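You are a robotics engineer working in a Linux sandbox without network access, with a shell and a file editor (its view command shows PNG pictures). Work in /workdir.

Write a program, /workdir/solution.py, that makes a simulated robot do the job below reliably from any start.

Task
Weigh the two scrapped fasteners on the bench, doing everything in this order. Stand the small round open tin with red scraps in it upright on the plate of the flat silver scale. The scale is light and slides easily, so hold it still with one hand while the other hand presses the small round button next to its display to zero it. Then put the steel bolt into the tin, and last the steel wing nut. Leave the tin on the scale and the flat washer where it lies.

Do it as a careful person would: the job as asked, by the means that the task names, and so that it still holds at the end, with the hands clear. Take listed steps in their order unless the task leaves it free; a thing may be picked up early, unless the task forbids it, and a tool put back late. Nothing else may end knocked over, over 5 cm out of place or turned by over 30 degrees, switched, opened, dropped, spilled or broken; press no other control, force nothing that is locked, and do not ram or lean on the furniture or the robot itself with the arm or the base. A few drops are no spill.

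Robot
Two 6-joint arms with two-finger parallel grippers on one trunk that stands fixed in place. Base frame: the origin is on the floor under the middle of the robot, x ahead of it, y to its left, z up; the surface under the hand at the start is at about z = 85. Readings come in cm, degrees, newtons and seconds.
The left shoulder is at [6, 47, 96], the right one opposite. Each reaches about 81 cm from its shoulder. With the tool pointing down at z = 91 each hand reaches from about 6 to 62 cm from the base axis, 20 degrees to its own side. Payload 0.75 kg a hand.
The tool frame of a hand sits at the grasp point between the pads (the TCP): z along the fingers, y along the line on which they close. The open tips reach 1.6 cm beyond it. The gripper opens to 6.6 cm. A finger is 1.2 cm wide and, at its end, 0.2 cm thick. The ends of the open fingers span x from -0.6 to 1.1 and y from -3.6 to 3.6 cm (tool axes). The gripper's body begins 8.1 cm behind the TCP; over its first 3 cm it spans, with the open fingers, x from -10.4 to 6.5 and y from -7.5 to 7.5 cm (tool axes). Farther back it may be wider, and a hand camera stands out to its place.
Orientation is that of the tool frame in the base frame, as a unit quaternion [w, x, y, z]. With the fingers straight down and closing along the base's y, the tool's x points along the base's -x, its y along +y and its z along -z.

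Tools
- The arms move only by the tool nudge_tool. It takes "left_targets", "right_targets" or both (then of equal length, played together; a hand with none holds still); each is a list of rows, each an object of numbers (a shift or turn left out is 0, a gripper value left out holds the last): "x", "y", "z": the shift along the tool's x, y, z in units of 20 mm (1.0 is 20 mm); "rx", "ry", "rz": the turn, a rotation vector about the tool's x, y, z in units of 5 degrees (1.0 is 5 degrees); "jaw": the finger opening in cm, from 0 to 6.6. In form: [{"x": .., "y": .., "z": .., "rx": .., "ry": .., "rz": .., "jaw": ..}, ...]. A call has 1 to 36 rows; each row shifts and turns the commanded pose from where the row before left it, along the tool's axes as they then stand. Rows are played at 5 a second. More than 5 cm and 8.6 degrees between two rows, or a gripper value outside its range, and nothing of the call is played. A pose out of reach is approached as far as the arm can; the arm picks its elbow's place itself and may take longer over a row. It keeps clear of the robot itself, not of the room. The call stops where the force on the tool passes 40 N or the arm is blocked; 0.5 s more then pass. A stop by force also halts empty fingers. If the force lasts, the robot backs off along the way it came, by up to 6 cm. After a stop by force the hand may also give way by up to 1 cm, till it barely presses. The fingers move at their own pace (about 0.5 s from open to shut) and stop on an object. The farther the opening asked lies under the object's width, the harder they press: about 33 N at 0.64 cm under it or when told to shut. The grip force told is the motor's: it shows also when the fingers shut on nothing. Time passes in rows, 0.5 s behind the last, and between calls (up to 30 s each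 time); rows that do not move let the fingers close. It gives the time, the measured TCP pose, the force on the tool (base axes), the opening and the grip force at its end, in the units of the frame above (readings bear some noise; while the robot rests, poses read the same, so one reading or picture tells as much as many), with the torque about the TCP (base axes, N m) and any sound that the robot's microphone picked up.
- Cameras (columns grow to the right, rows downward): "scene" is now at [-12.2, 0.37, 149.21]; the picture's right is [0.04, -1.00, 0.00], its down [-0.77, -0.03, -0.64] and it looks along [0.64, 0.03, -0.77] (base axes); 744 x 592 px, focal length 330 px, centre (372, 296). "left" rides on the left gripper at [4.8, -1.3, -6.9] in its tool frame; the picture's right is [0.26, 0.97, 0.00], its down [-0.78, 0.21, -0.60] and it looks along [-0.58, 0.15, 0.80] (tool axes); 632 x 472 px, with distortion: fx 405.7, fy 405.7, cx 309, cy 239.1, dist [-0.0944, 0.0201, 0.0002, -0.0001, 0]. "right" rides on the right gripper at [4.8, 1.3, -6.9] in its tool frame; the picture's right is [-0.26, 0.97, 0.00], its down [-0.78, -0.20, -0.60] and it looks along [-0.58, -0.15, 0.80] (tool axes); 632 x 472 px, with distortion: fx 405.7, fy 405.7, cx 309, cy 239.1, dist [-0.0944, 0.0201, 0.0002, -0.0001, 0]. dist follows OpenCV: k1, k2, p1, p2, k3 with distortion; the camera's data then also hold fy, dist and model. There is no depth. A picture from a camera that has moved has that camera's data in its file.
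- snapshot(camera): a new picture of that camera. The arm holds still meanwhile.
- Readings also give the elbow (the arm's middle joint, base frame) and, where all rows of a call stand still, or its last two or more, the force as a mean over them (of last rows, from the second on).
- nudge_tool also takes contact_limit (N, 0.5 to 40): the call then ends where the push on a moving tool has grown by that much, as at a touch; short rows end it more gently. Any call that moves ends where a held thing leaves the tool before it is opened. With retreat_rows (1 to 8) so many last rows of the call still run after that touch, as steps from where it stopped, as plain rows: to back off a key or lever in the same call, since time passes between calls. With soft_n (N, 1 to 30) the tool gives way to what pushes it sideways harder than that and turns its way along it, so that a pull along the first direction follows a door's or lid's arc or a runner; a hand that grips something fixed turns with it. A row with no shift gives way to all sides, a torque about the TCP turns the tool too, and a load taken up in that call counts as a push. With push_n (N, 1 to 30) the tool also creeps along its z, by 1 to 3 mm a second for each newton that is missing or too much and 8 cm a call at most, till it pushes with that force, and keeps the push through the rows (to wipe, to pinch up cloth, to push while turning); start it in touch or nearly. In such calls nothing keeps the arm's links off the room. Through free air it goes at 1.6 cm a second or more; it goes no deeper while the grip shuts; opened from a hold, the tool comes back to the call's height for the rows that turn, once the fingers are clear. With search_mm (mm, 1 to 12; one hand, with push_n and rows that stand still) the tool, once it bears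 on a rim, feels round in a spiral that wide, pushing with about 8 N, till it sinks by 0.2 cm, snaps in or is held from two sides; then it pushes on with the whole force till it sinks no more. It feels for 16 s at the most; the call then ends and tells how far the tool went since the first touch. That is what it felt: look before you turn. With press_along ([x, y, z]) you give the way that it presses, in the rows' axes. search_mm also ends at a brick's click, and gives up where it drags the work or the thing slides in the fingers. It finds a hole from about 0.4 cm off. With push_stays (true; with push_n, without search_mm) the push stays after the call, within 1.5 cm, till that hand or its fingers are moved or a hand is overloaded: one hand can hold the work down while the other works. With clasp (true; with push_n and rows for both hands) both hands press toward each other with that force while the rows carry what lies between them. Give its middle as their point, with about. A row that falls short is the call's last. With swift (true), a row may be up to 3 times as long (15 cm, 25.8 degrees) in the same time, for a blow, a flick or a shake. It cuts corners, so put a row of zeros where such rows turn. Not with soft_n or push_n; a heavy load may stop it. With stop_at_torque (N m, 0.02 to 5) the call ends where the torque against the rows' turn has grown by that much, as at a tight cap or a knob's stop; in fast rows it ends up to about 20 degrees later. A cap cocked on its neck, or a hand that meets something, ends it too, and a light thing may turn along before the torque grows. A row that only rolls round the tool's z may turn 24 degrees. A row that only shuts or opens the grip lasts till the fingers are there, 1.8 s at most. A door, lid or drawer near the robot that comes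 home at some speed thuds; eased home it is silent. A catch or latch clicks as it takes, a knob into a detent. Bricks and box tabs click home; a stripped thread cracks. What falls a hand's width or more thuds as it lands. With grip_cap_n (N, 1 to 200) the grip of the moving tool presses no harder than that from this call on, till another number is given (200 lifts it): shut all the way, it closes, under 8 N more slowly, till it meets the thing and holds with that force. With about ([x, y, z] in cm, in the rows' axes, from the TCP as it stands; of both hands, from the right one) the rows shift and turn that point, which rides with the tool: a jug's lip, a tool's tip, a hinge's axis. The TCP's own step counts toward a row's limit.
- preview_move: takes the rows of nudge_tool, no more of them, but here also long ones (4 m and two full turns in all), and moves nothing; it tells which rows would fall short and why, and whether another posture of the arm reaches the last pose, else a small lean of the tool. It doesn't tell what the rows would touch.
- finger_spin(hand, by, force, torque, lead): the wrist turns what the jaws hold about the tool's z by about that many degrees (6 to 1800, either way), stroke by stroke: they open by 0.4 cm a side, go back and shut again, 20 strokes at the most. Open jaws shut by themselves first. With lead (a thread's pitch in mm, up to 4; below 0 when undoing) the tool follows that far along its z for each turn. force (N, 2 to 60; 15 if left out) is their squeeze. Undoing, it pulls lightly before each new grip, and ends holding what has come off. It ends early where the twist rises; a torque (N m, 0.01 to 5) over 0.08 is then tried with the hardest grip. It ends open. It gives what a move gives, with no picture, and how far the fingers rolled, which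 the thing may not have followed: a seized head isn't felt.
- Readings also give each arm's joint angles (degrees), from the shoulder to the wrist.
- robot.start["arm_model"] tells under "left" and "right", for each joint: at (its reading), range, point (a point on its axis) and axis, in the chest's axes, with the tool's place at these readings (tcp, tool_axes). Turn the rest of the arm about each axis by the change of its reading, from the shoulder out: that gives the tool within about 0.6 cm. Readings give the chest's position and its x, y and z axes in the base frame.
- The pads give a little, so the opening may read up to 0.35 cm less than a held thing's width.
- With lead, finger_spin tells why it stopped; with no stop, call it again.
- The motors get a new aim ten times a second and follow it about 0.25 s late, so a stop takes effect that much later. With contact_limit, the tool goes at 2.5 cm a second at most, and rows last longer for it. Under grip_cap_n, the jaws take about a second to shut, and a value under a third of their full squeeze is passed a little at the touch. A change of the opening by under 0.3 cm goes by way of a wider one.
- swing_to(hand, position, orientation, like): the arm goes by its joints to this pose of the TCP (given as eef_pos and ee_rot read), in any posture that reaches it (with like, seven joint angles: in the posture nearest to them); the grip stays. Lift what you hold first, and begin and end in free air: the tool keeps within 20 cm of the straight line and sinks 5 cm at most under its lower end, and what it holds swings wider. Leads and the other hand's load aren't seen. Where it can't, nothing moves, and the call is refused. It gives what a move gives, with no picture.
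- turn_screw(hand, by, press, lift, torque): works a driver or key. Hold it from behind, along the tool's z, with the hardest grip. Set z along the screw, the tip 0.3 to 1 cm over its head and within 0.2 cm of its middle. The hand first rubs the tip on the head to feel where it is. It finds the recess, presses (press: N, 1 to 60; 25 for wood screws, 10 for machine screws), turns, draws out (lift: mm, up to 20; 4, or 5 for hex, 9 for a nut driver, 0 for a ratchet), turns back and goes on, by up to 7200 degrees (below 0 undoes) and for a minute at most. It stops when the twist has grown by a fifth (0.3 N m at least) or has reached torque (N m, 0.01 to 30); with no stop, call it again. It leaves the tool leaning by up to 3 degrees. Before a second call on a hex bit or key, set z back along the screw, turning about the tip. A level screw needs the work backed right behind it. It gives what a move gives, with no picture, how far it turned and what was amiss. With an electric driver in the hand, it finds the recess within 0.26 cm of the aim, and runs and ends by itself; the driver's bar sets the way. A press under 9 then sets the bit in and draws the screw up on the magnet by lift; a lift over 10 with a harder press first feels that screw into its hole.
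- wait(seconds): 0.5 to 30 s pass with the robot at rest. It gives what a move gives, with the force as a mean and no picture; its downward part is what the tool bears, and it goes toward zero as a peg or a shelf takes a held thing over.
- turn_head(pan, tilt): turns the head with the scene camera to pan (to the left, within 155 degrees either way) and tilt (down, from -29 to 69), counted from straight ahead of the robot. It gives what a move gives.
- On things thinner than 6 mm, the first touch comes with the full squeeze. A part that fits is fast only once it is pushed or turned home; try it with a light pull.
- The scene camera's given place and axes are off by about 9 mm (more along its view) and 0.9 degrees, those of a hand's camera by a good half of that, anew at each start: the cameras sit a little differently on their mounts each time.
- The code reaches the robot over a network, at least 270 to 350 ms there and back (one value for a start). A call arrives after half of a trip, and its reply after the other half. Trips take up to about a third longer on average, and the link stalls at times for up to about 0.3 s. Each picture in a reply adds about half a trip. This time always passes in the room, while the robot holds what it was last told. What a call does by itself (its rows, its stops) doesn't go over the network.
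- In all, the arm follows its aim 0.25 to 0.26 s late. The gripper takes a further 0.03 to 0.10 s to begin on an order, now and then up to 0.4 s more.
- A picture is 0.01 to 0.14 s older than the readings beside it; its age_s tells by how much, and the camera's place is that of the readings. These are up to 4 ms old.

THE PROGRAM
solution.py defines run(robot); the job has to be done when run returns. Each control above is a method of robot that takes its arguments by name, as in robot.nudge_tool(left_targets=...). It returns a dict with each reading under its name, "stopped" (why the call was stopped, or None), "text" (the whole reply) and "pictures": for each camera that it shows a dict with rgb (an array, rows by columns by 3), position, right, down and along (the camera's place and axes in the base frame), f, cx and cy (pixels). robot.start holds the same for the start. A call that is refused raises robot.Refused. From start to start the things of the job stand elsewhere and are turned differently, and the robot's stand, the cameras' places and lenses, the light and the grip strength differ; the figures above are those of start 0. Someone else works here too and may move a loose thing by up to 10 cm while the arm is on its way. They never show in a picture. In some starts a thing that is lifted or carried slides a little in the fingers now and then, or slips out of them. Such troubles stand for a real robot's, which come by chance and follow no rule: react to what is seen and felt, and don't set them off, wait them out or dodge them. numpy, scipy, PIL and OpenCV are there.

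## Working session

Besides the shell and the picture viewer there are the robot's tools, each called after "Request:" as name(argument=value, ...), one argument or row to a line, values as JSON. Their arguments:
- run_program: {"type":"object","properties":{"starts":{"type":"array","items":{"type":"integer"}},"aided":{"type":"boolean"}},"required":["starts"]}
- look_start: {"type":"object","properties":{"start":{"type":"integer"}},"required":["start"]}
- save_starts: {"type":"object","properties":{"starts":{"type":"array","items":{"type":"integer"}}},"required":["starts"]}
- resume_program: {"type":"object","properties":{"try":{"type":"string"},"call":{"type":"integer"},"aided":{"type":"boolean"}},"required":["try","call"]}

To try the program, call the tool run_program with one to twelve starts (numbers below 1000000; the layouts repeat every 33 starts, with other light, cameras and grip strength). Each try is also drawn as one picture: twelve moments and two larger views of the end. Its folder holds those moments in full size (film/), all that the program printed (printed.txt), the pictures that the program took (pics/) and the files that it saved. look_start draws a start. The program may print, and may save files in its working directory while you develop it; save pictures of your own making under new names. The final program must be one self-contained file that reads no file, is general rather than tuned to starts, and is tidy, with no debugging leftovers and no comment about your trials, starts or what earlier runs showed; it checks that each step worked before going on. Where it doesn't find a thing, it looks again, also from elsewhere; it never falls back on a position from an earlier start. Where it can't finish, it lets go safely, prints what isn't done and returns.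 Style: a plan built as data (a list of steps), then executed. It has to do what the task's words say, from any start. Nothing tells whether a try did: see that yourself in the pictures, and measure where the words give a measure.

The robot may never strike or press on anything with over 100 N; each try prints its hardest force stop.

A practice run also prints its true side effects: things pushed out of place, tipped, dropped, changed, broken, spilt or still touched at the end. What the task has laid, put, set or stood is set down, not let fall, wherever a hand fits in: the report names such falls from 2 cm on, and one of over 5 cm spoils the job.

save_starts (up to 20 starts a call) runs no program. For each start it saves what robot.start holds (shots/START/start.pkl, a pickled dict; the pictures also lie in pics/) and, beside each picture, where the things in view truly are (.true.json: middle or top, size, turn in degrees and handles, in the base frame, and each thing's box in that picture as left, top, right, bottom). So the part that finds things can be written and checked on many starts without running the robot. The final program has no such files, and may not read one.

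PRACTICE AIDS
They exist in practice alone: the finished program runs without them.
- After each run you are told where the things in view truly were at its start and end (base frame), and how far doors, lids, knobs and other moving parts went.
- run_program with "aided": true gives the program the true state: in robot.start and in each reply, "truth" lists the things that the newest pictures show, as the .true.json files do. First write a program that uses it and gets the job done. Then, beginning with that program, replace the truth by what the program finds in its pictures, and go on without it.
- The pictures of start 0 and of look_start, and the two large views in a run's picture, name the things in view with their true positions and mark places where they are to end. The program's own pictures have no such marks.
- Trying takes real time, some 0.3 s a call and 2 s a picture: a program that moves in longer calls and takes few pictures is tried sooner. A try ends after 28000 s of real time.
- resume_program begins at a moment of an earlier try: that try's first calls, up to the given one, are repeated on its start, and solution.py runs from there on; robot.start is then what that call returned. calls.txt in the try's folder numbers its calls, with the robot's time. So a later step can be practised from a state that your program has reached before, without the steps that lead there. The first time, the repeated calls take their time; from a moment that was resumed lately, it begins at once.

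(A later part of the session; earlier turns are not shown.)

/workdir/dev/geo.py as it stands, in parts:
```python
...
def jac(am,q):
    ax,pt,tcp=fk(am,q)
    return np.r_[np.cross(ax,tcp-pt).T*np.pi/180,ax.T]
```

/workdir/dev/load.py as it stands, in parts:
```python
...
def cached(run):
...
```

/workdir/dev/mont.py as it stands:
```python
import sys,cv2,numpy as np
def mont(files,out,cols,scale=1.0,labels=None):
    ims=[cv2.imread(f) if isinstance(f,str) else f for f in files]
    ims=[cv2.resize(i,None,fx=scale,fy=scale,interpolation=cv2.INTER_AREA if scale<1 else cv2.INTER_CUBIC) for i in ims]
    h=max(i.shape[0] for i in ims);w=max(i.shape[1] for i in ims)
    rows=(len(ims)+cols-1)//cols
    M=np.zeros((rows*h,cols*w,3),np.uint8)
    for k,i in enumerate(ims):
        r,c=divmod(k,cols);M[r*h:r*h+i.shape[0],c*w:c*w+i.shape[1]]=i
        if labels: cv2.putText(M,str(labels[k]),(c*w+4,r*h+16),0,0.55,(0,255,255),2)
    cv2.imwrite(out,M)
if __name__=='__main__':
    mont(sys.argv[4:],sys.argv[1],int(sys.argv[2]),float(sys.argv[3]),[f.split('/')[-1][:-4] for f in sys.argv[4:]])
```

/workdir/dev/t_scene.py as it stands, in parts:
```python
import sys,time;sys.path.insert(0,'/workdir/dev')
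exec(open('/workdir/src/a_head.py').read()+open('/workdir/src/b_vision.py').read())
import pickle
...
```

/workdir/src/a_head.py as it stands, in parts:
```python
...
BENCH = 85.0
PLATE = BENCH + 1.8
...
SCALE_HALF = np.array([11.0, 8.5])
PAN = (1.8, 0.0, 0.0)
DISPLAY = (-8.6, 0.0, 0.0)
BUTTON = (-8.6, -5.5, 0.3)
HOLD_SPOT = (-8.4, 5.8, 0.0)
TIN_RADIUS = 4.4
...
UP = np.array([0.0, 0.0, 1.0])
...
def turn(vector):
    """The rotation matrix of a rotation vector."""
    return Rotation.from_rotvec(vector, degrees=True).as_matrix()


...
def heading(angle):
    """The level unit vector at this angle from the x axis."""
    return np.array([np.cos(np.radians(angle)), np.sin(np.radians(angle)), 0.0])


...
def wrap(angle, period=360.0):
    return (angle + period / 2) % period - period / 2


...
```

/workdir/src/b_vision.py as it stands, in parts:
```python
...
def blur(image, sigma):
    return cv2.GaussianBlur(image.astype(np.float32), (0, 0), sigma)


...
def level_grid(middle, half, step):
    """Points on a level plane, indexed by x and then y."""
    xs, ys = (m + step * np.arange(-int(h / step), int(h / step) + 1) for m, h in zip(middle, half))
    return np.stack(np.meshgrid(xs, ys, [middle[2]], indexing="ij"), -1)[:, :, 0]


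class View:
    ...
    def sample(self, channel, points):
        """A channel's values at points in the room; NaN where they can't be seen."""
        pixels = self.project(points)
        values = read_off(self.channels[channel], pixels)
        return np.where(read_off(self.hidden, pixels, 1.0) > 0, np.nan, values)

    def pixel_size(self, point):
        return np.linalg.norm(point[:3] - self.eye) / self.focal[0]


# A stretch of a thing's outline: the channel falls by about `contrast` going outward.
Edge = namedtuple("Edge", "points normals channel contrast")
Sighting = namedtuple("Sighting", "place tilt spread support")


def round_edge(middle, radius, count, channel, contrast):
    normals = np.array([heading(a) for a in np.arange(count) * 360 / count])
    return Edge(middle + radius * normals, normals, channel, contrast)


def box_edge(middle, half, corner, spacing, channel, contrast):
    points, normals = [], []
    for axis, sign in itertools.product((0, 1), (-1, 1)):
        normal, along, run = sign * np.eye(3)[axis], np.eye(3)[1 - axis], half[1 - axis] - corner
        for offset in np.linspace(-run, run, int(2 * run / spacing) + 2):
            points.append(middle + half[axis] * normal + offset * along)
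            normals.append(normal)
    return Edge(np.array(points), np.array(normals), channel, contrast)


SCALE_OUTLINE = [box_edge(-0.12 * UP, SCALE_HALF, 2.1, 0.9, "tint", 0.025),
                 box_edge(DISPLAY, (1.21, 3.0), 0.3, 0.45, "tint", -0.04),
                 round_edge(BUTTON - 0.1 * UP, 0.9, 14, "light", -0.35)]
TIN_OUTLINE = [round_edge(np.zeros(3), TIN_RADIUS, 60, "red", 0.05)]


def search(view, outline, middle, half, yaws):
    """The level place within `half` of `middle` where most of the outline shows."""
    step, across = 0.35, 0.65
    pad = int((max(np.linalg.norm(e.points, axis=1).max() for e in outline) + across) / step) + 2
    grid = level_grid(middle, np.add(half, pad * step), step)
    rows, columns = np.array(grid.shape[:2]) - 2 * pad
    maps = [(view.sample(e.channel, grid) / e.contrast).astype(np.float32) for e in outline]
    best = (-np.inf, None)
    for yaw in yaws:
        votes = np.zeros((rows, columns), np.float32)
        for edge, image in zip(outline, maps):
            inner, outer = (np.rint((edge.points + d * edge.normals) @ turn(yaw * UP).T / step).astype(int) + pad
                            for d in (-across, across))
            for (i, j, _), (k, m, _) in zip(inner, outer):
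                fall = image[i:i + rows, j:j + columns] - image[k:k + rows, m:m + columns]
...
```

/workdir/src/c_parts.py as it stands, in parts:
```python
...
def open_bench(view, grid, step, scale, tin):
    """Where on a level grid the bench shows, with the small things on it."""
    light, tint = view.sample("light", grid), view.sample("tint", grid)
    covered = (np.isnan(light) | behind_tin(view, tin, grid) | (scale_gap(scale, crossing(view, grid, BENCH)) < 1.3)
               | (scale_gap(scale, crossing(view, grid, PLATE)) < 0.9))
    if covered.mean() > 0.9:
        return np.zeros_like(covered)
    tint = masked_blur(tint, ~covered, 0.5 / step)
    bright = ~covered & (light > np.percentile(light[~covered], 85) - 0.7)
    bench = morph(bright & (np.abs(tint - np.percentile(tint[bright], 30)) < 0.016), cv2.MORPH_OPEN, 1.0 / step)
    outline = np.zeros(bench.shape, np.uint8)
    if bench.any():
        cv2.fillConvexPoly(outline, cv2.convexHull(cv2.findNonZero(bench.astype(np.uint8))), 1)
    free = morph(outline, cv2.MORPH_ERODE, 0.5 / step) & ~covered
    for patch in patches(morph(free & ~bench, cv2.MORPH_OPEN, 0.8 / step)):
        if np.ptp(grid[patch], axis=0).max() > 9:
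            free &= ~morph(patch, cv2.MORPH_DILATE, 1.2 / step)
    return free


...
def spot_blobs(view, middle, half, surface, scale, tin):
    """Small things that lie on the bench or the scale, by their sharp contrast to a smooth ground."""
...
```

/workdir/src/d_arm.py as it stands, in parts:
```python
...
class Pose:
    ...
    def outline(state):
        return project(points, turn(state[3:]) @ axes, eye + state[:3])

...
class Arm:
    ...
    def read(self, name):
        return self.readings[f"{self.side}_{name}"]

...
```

View /workdir/dev/a.png

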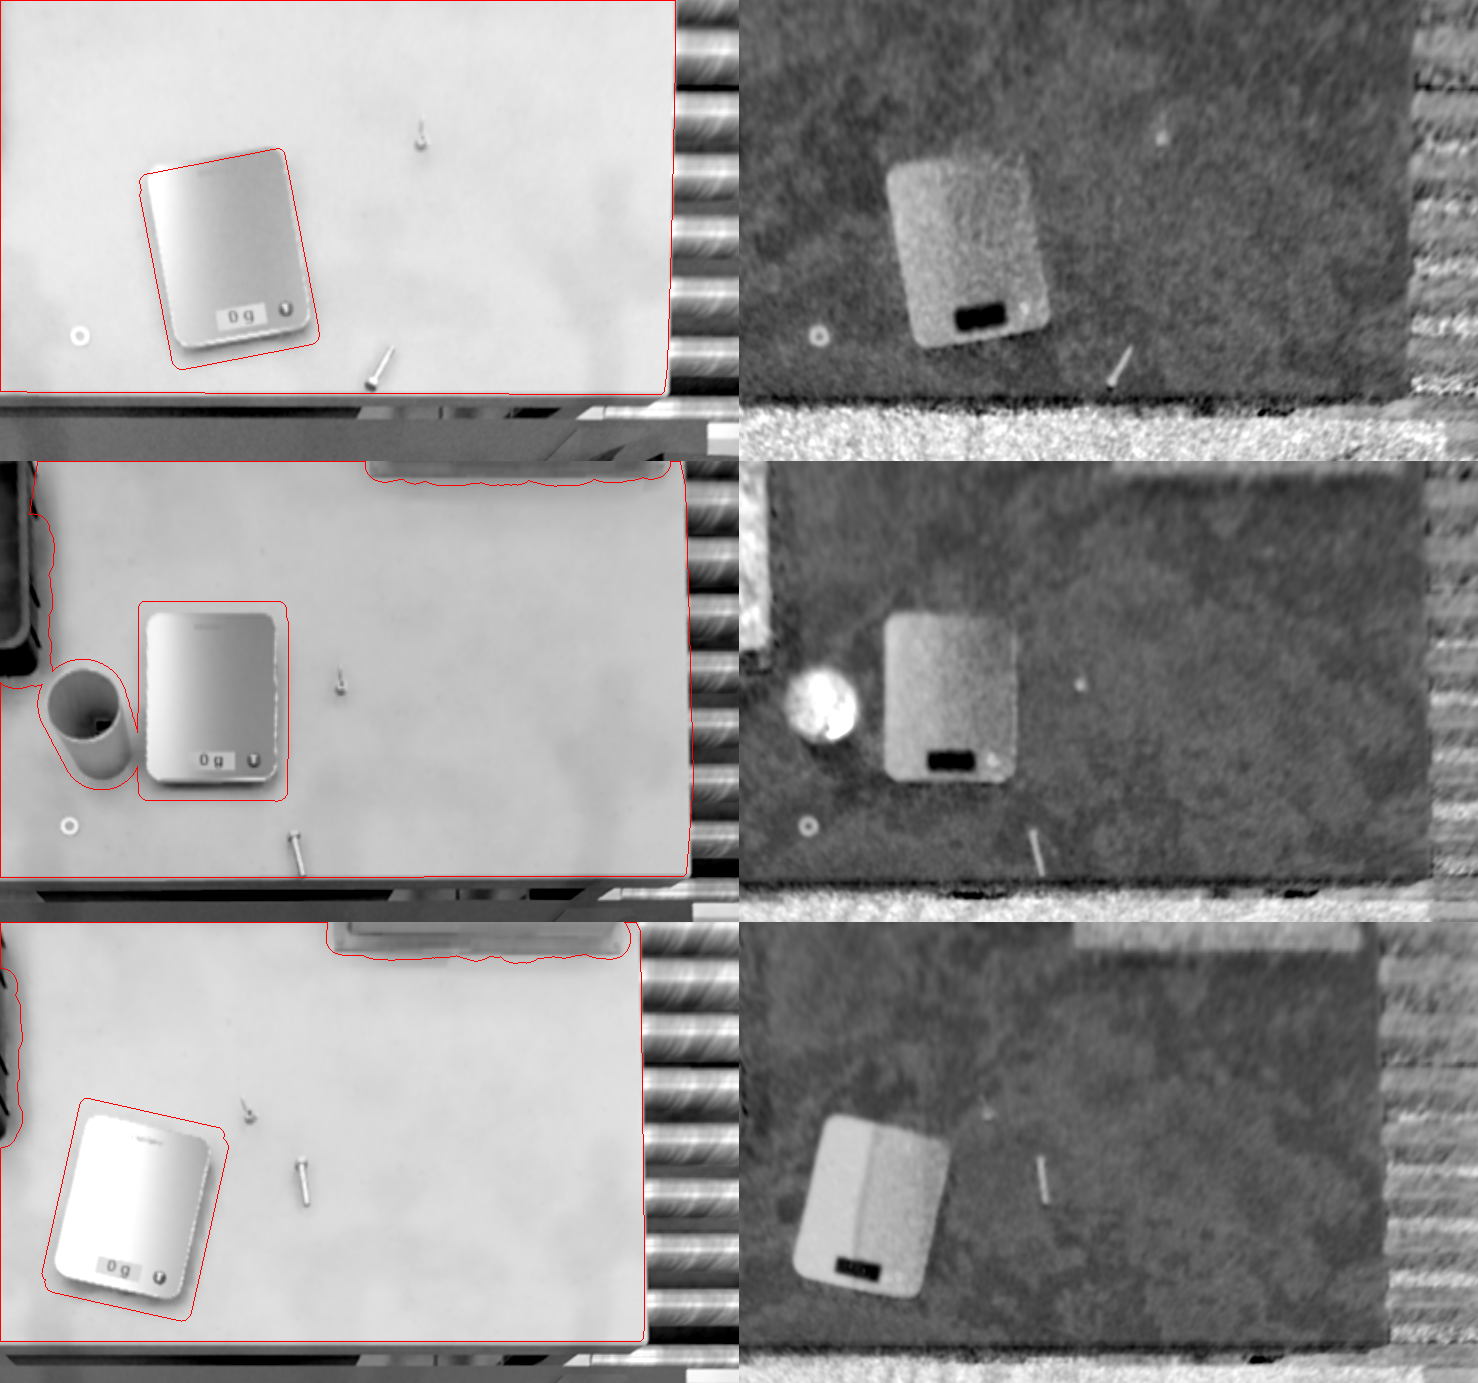

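```bash
cd /workdir; python - <<'EOF'
p='/workdir/src/b_vision.py';s=open(p).read()
i=s.index('# A stretch of a thing')
s=s[:i]+'''# A stretch of a thing's outline: the channel falls by about `contrast` going outward.
Edge = namedtuple("Edge", "points normals channel contrast")
Outline = namedtuple("Outline", "edges grain")
Sighting = namedtuple("Sighting", "place tilt spread support")


def round_edge(middle, radius, count, channel, contrast):
    normals = np.array([heading(a) for a in np.arange(count) * 360 / count])
    return Edge(middle + radius * normals, normals, channel, contrast)


def box_edge(middle, half, corner, spacing, channel, contrast):
    points, normals = [], []
    for axis, sign in itertools.product((0, 1), (-1, 1)):
        normal, along, run = sign * np.eye(3)[axis], np.eye(3)[1 - axis], half[1 - axis] - corner
        for offset in np.linspace(-run, run, int(2 * run / spacing) + 2):
            points.append(middle + half[axis] * normal + offset * along)
            normals.append(normal)
    return Edge(np.array(points), np.array(normals), channel, contrast)


ORIGIN = np.zeros(3)
SCALE_OUTLINE = Outline([box_edge(-0.12 * UP, SCALE_HALF, 2.1, 0.9, "tint", 0.025),
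                         box_edge(DISPLAY, DISPLAY_HALF, 0.3, 0.45, "tint", -0.04),
                         round_edge(BUTTON - 0.1 * UP, 0.9, 14, "light", -0.35)], 0.65)
TIN_OUTLINE = Outline([round_edge(ORIGIN, TIN_RADIUS, 60, "red", 0.05)], 0.65)
BOLT_OUTLINE = Outline([box_edge(ORIGIN, (2.85, 0.37), 0.2, 0.15, "tint", 0.03)], 0.3)
NUT_OUTLINE = Outline([round_edge(ORIGIN, 0.38, 14, "light", -0.8), round_edge(ORIGIN, 0.66, 14, "tint", 0.025)], 0.16)


def search(view, outline, middle, half, yaws):
    """The level place within `half` of `middle` where most of the outline shows."""
    step = outline.grain / 2
    pad = int(max(np.linalg.norm(edge.points, axis=1).max() for edge in outline.edges) / step) + 4
    grid = level_grid(middle, np.add(half, pad * step), step)
    rows, columns = np.array(grid.shape[:2]) - 2 * pad
    maps = [(view.sample(edge.channel, grid) / edge.contrast).astype(np.float32) for edge in outline.edges]
    best = (-np.inf, None)
    for yaw in yaws:
        votes = np.zeros((rows, columns), np.float32)
        for edge, image in zip(outline.edges, maps):
            inner, outer = (np.rint((edge.points / step + d * edge.normals) @ turn(yaw * UP).T).astype(int) + pad
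                            for d in (-2, 2))
            for (i, j, _), (k, m, _) in zip(inner, outer):
                fall = image[i:i + rows, j:j + columns] - image[k:k + rows, m:m + columns]
                votes += np.clip(cv2.patchNaNs(fall, 0), -1, 1)
        i, j = np.unravel_index(blur(votes, 1.0).argmax(), votes.shape)
        if votes[i, j] > best[0]:
            best = (votes[i, j], np.r_[grid[i + pad, j + pad], yaw])
    return best[1]


def trace(view, edge, axes, origin, reach):
    """Near an edge's expected place, the sight lines to where it shows (NaN where it doesn't)."""
    step = view.pixel_size(origin) / 2
    offsets = step * np.arange(-int(reach / step) - 4, int(reach / step) + 5)
    sideways = np.cross(UP, edge.normals)
    line = edge.points[:, None] + offsets[:, None] * edge.normals[:, None]
    profile = np.mean([view.sample(edge.channel, origin + (line + d * sideways[:, None]) @ axes.T)
                       for d in (-0.12, 0.0, 0.12)], 0) / edge.contrast
    fall = np.nan_to_num(profile[:, :-8] - profile[:, 8:], nan=-1)
    rays = origin + line[np.arange(len(line)), fall.argmax(1) + 4] @ axes.T - view.eye
    rays[fall.max(1) < 0.35] = np.nan
    return rays


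def fit(view, outline, guess, height_doubt=0.05, tilt_doubt=0.2):
    """Lay an outline exactly on the picture, starting from a level place."""
    points = np.concatenate([edge.points for edge in outline.edges])
    normals = np.concatenate([edge.normals for edge in outline.edges])
    pixel = view.pixel_size(guess)

    def axes_of(state):
        return turn([state[4], state[5], 0]) @ turn(state[3] * UP)

    def misses(state, rays, seen):
        eye, rays = (view.eye - state[:3]) @ axes_of(state), rays[seen] @ axes_of(state)
        hits = eye + rays * ((points[seen, 2] - eye[2]) / rays[:, 2])[:, None]
        return ((hits - points[seen]) * normals[seen]).sum(1) / pixel

    state = start = np.r_[guess, 0.0, 0.0]
    doubt = np.array([3.0, 3.0, height_doubt, 20.0, tilt_doubt, tilt_doubt])
    for reach in np.maximum(outline.grain * np.array([1.8, 1.2, 0.75, 0.45]), 3 * pixel):
        rays = np.concatenate([trace(view, edge, axes_of(state), state[:3], reach) for edge in outline.edges])
        seen = np.isfinite(rays[:, 0])
        for _ in range(3):
            weights = 0.5 / np.sqrt(1 + (3 * misses(state, rays, seen) * pixel / reach) ** 2)
            result = least_squares(lambda s: np.r_[misses(s, rays, seen) * weights, (s - start) / doubt], state)
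            state = result.x
    support = (np.abs(misses(state, rays, seen)) < max(1.5, 0.12 / pixel)).sum() / len(points)
    return Sighting(state[:4], state[4:], np.linalg.inv(result.jac.T @ result.jac), support)


'''
open(p,'w').write(s)
p='/workdir/src/a_head.py';s=open(p).read()
s=s.replace("DISPLAY = (-8.6, 0.0, 0.0)\n","DISPLAY, DISPLAY_HALF = (-8.6, 0.0, 0.0), (1.21, 3.0)\n")
open(p,'w').write(s)
p='/workdir/src/c_parts.py';s=open(p).read()
s=s.replace("85) - 0.7)","85) - 0.5)").replace("cv2.MORPH_ERODE, 0.5 / step)","cv2.MORPH_ERODE, 5 + 0.5 / step)")
open(p,'w').write(s)
EOF
cat > dev/t_look2.py <<'EOF'
exec(open('/workdir/dev/load.py').read())
for run in sorted(glob.glob('/workdir/runs/007_*')):
    for tag,side,v,T,rgb in cached(run):
        n=tag[:-3]
        if n in('bolt','wing nut','washer') or tag=='scene':
            sc=T['check scale'];scale=np.r_[sc['centre'][:2],PLATE,sc['yaw']+90];tin=np.r_[T['scrap tin']['centre'][:2],92,0];t0=time.time()
            if tag=='scene':
                scale=fit(v,SCALE_OUTLINE,search(v,SCALE_OUTLINE,[44,3,PLATE],(24,50),range(-90,91,6)),.1,.5).place
                tin=fit(v,TIN_OUTLINE,search(v,TIN_OUTLINE,[40,3,92],(26,62),[0]),.1,.5).place
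                print(run[-2:],' | '.join('%d,%d L%.1f W%.1f s%.2f p%.2f'%(*b.place[:2],*b[1:]) for b in spot_blobs(v,[43,3],(27,65),BENCH,scale,tin)));continue
            B=[b for b in spot_blobs(v,T[n]['centre'],(8,8),BENCH,scale,tin) if b.width>1.1];out=[]
            for b in B:
                s1=fit(v,BOLT_OUTLINE,search(v,BOLT_OUTLINE,b.place,(3,3),range(0,180,5)));s2=fit(v,NUT_OUTLINE,search(v,NUT_OUTLINE,b.place,(1.5,1.5),[0]));s=s1 if n=='bolt' else s2
                out.append('L%.1f W%.1f bolt %.2f nut %.2f'%(b.length,b.width,s1.support,s2.support)+(' at %.1f,%.1f y%d'%(*(s.place[:2]-T[n]['centre'][:2]),wrap((s if n=='bolt' else b).place[3]-T[n]['yaw'],180)) if n!='washer' else ''))
            if n!='washer' or tag.endswith('21'):print('  ',tag[:4],tag[-2:],' | '.join(out))
print(time.time()-t0)
EOF
python dev/t_look2.py
```

```text
44 25,35 L3.1 W2.9 s0.08 p0.12 | 43,-9 L6.3 W2.2 s-0.10 p0.14 | 55,3 L4.1 W2.7 s-0.14 p0.12
   wash 21 L2.7 W2.5 bolt 0.22 nut 0.50
   bolt 21 L5.9 W2.1 bolt 0.94 nut 0.29 at 0.5,-1.0 y-2
   bolt 15 L6.0 W1.9 bolt 0.76 nut 0.25 at 0.7,-1.1 y1
   wing 21 L4.0 W2.8 bolt 0.23 nut 0.82 at 0.8,-1.1 y0
   wing 15 L4.2 W2.4 bolt 0.32 nut 1.00 at 1.0,-1.3 y10
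46 21,45 L44.7 W0.6 s-0.17 p0.12 | 24,-16 L6.8 W2.4 s-0.11 p0.26 | 29,22 L3.2 W3.0 s0.08 p0.11 | 53,1 L9.7 W1.3 s-0.18 p0.08 | 55,-21 L3.9 W2.2 s-0.17 p0.15
   wash 21 L2.7 W2.2 bolt 0.20 nut 0.36
   bolt 21 L5.9 W1.8 bolt 0.85 nut 0.29 at 0.6,0.1 y-2
   bolt 15 L6.1 W1.8 bolt 0.74 nut 0.18 at 0.6,0.2 y-2
   wing 21 L3.8 W1.7 bolt 0.32 nut 1.00 at 0.3,0.1 y0
   wing 15 L4.0 W1.7 bolt 0.30 nut 1.00 at 0.4,0.3 y1
47 18,42 L51.2 W0.9 s-0.09 p0.10 | 22,-5 L5.9 W2.6 s-0.09 p0.26 | 25,23 L3.3 W3.2 s0.10 p0.17 | 43,-11 L3.7 W2.0 s-0.16 p0.20
   wash 21 L2.7 W2.5 bolt 0.22 nut 0.18
   bolt 21 L5.4 W1.7 bolt 0.83 nut 0.11 at -0.2,-0.1 y2
   bolt 15 L5.4 W2.0 bolt 0.84 nut 0.29 at -0.4,0.1 y3
   wing 21 L3.9 W1.7 bolt 0.29 nut 1.00 at -0.7,-0.0 y2
   wing 15 L4.1 W1.7 bolt 0.33 nut 1.00 at -0.7,-0.1 y0
53 24,36 L3.0 W2.9 s0.07 p0.13 | 39,-6 L6.9 W2.5 s-0.09 p0.23 | 48,0 L3.8 W2.3 s-0.19 p0.20 | 69,-11 L2.4 W1.4 s-0.28 p0.12
   wash 21 L2.7 W2.4 bolt 0.17 nut 0.25
   bolt 21 L6.7 W1.8 bolt 0.79 nut 0.21 at 1.1,-0.2 y0
   bolt 15 L6.1 W2.1 bolt 0.76 nut 0.11 at 0.2,0.0 y3
   wing 21 L4.1 W1.7 bolt 0.34 nut 1.00 at 0.7,-0.0 y0
   wing 15 L4.6 W1.7 bolt 0.33 nut 0.96 at 0.8,0.2 y2
55 19,48 L32.0 W0.6 s-0.12 p0.10 | 22,-15 L5.6 W2.4 s-0.17 p0.18 | 26,33 L3.1 W2.9 s0.06 p0.14 | 35,-12 L3.7 W2.8 s-0.16 p0.17
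   wash 21 L2.7 W2.4 bolt 0.21 nut 0.18
   bolt 21 L5.3 W1.6 bolt 0.72 nut 0.43 at -1.6,0.6 y4
   bolt 15 L5.4 W1.7 bolt 0.76 nut 0.43 at -1.6,0.6 y5
   wing 21 L3.9 W1.6 bolt 0.37 nut 1.00 at -2.1,0.7 y3
   wing 15 L4.2 W1.7 bolt 0.35 nut 1.00 at -1.9,0.7 y5
60 18,46 L41.4 W0.7 s-0.10 p0.08 | 22,-21 L6.4 W2.4 s-0.14 p0.25 | 25,6 L2.9 W2.3 s0.02 p0.07 | 43,64 L1.8 W1.2 s-0.22 p0.34 | 54,-29 L3.7 W3.0 s-0.19 p0.13 | 69,-27 L13.0 W0.9 s-0.18 p0.11 | 69,-49 L20.4 W0.6 s-0.12 p0.09
   wash 21 L2.7 W2.5 bolt 0.20 nut 0.14
   bolt 21 L6.0 W1.9 bolt 0.87 nut 0.18 at -0.2,0.4 y1
   bolt 15 L5.8 W2.2 bolt 0.79 nut 0.21 at -0.4,0.4 y0
   wing 21 L3.9 W1.7 bolt 0.20 nut 1.00 at -0.3,0.8 y2
   wing 15 
0.053627967834472656
```

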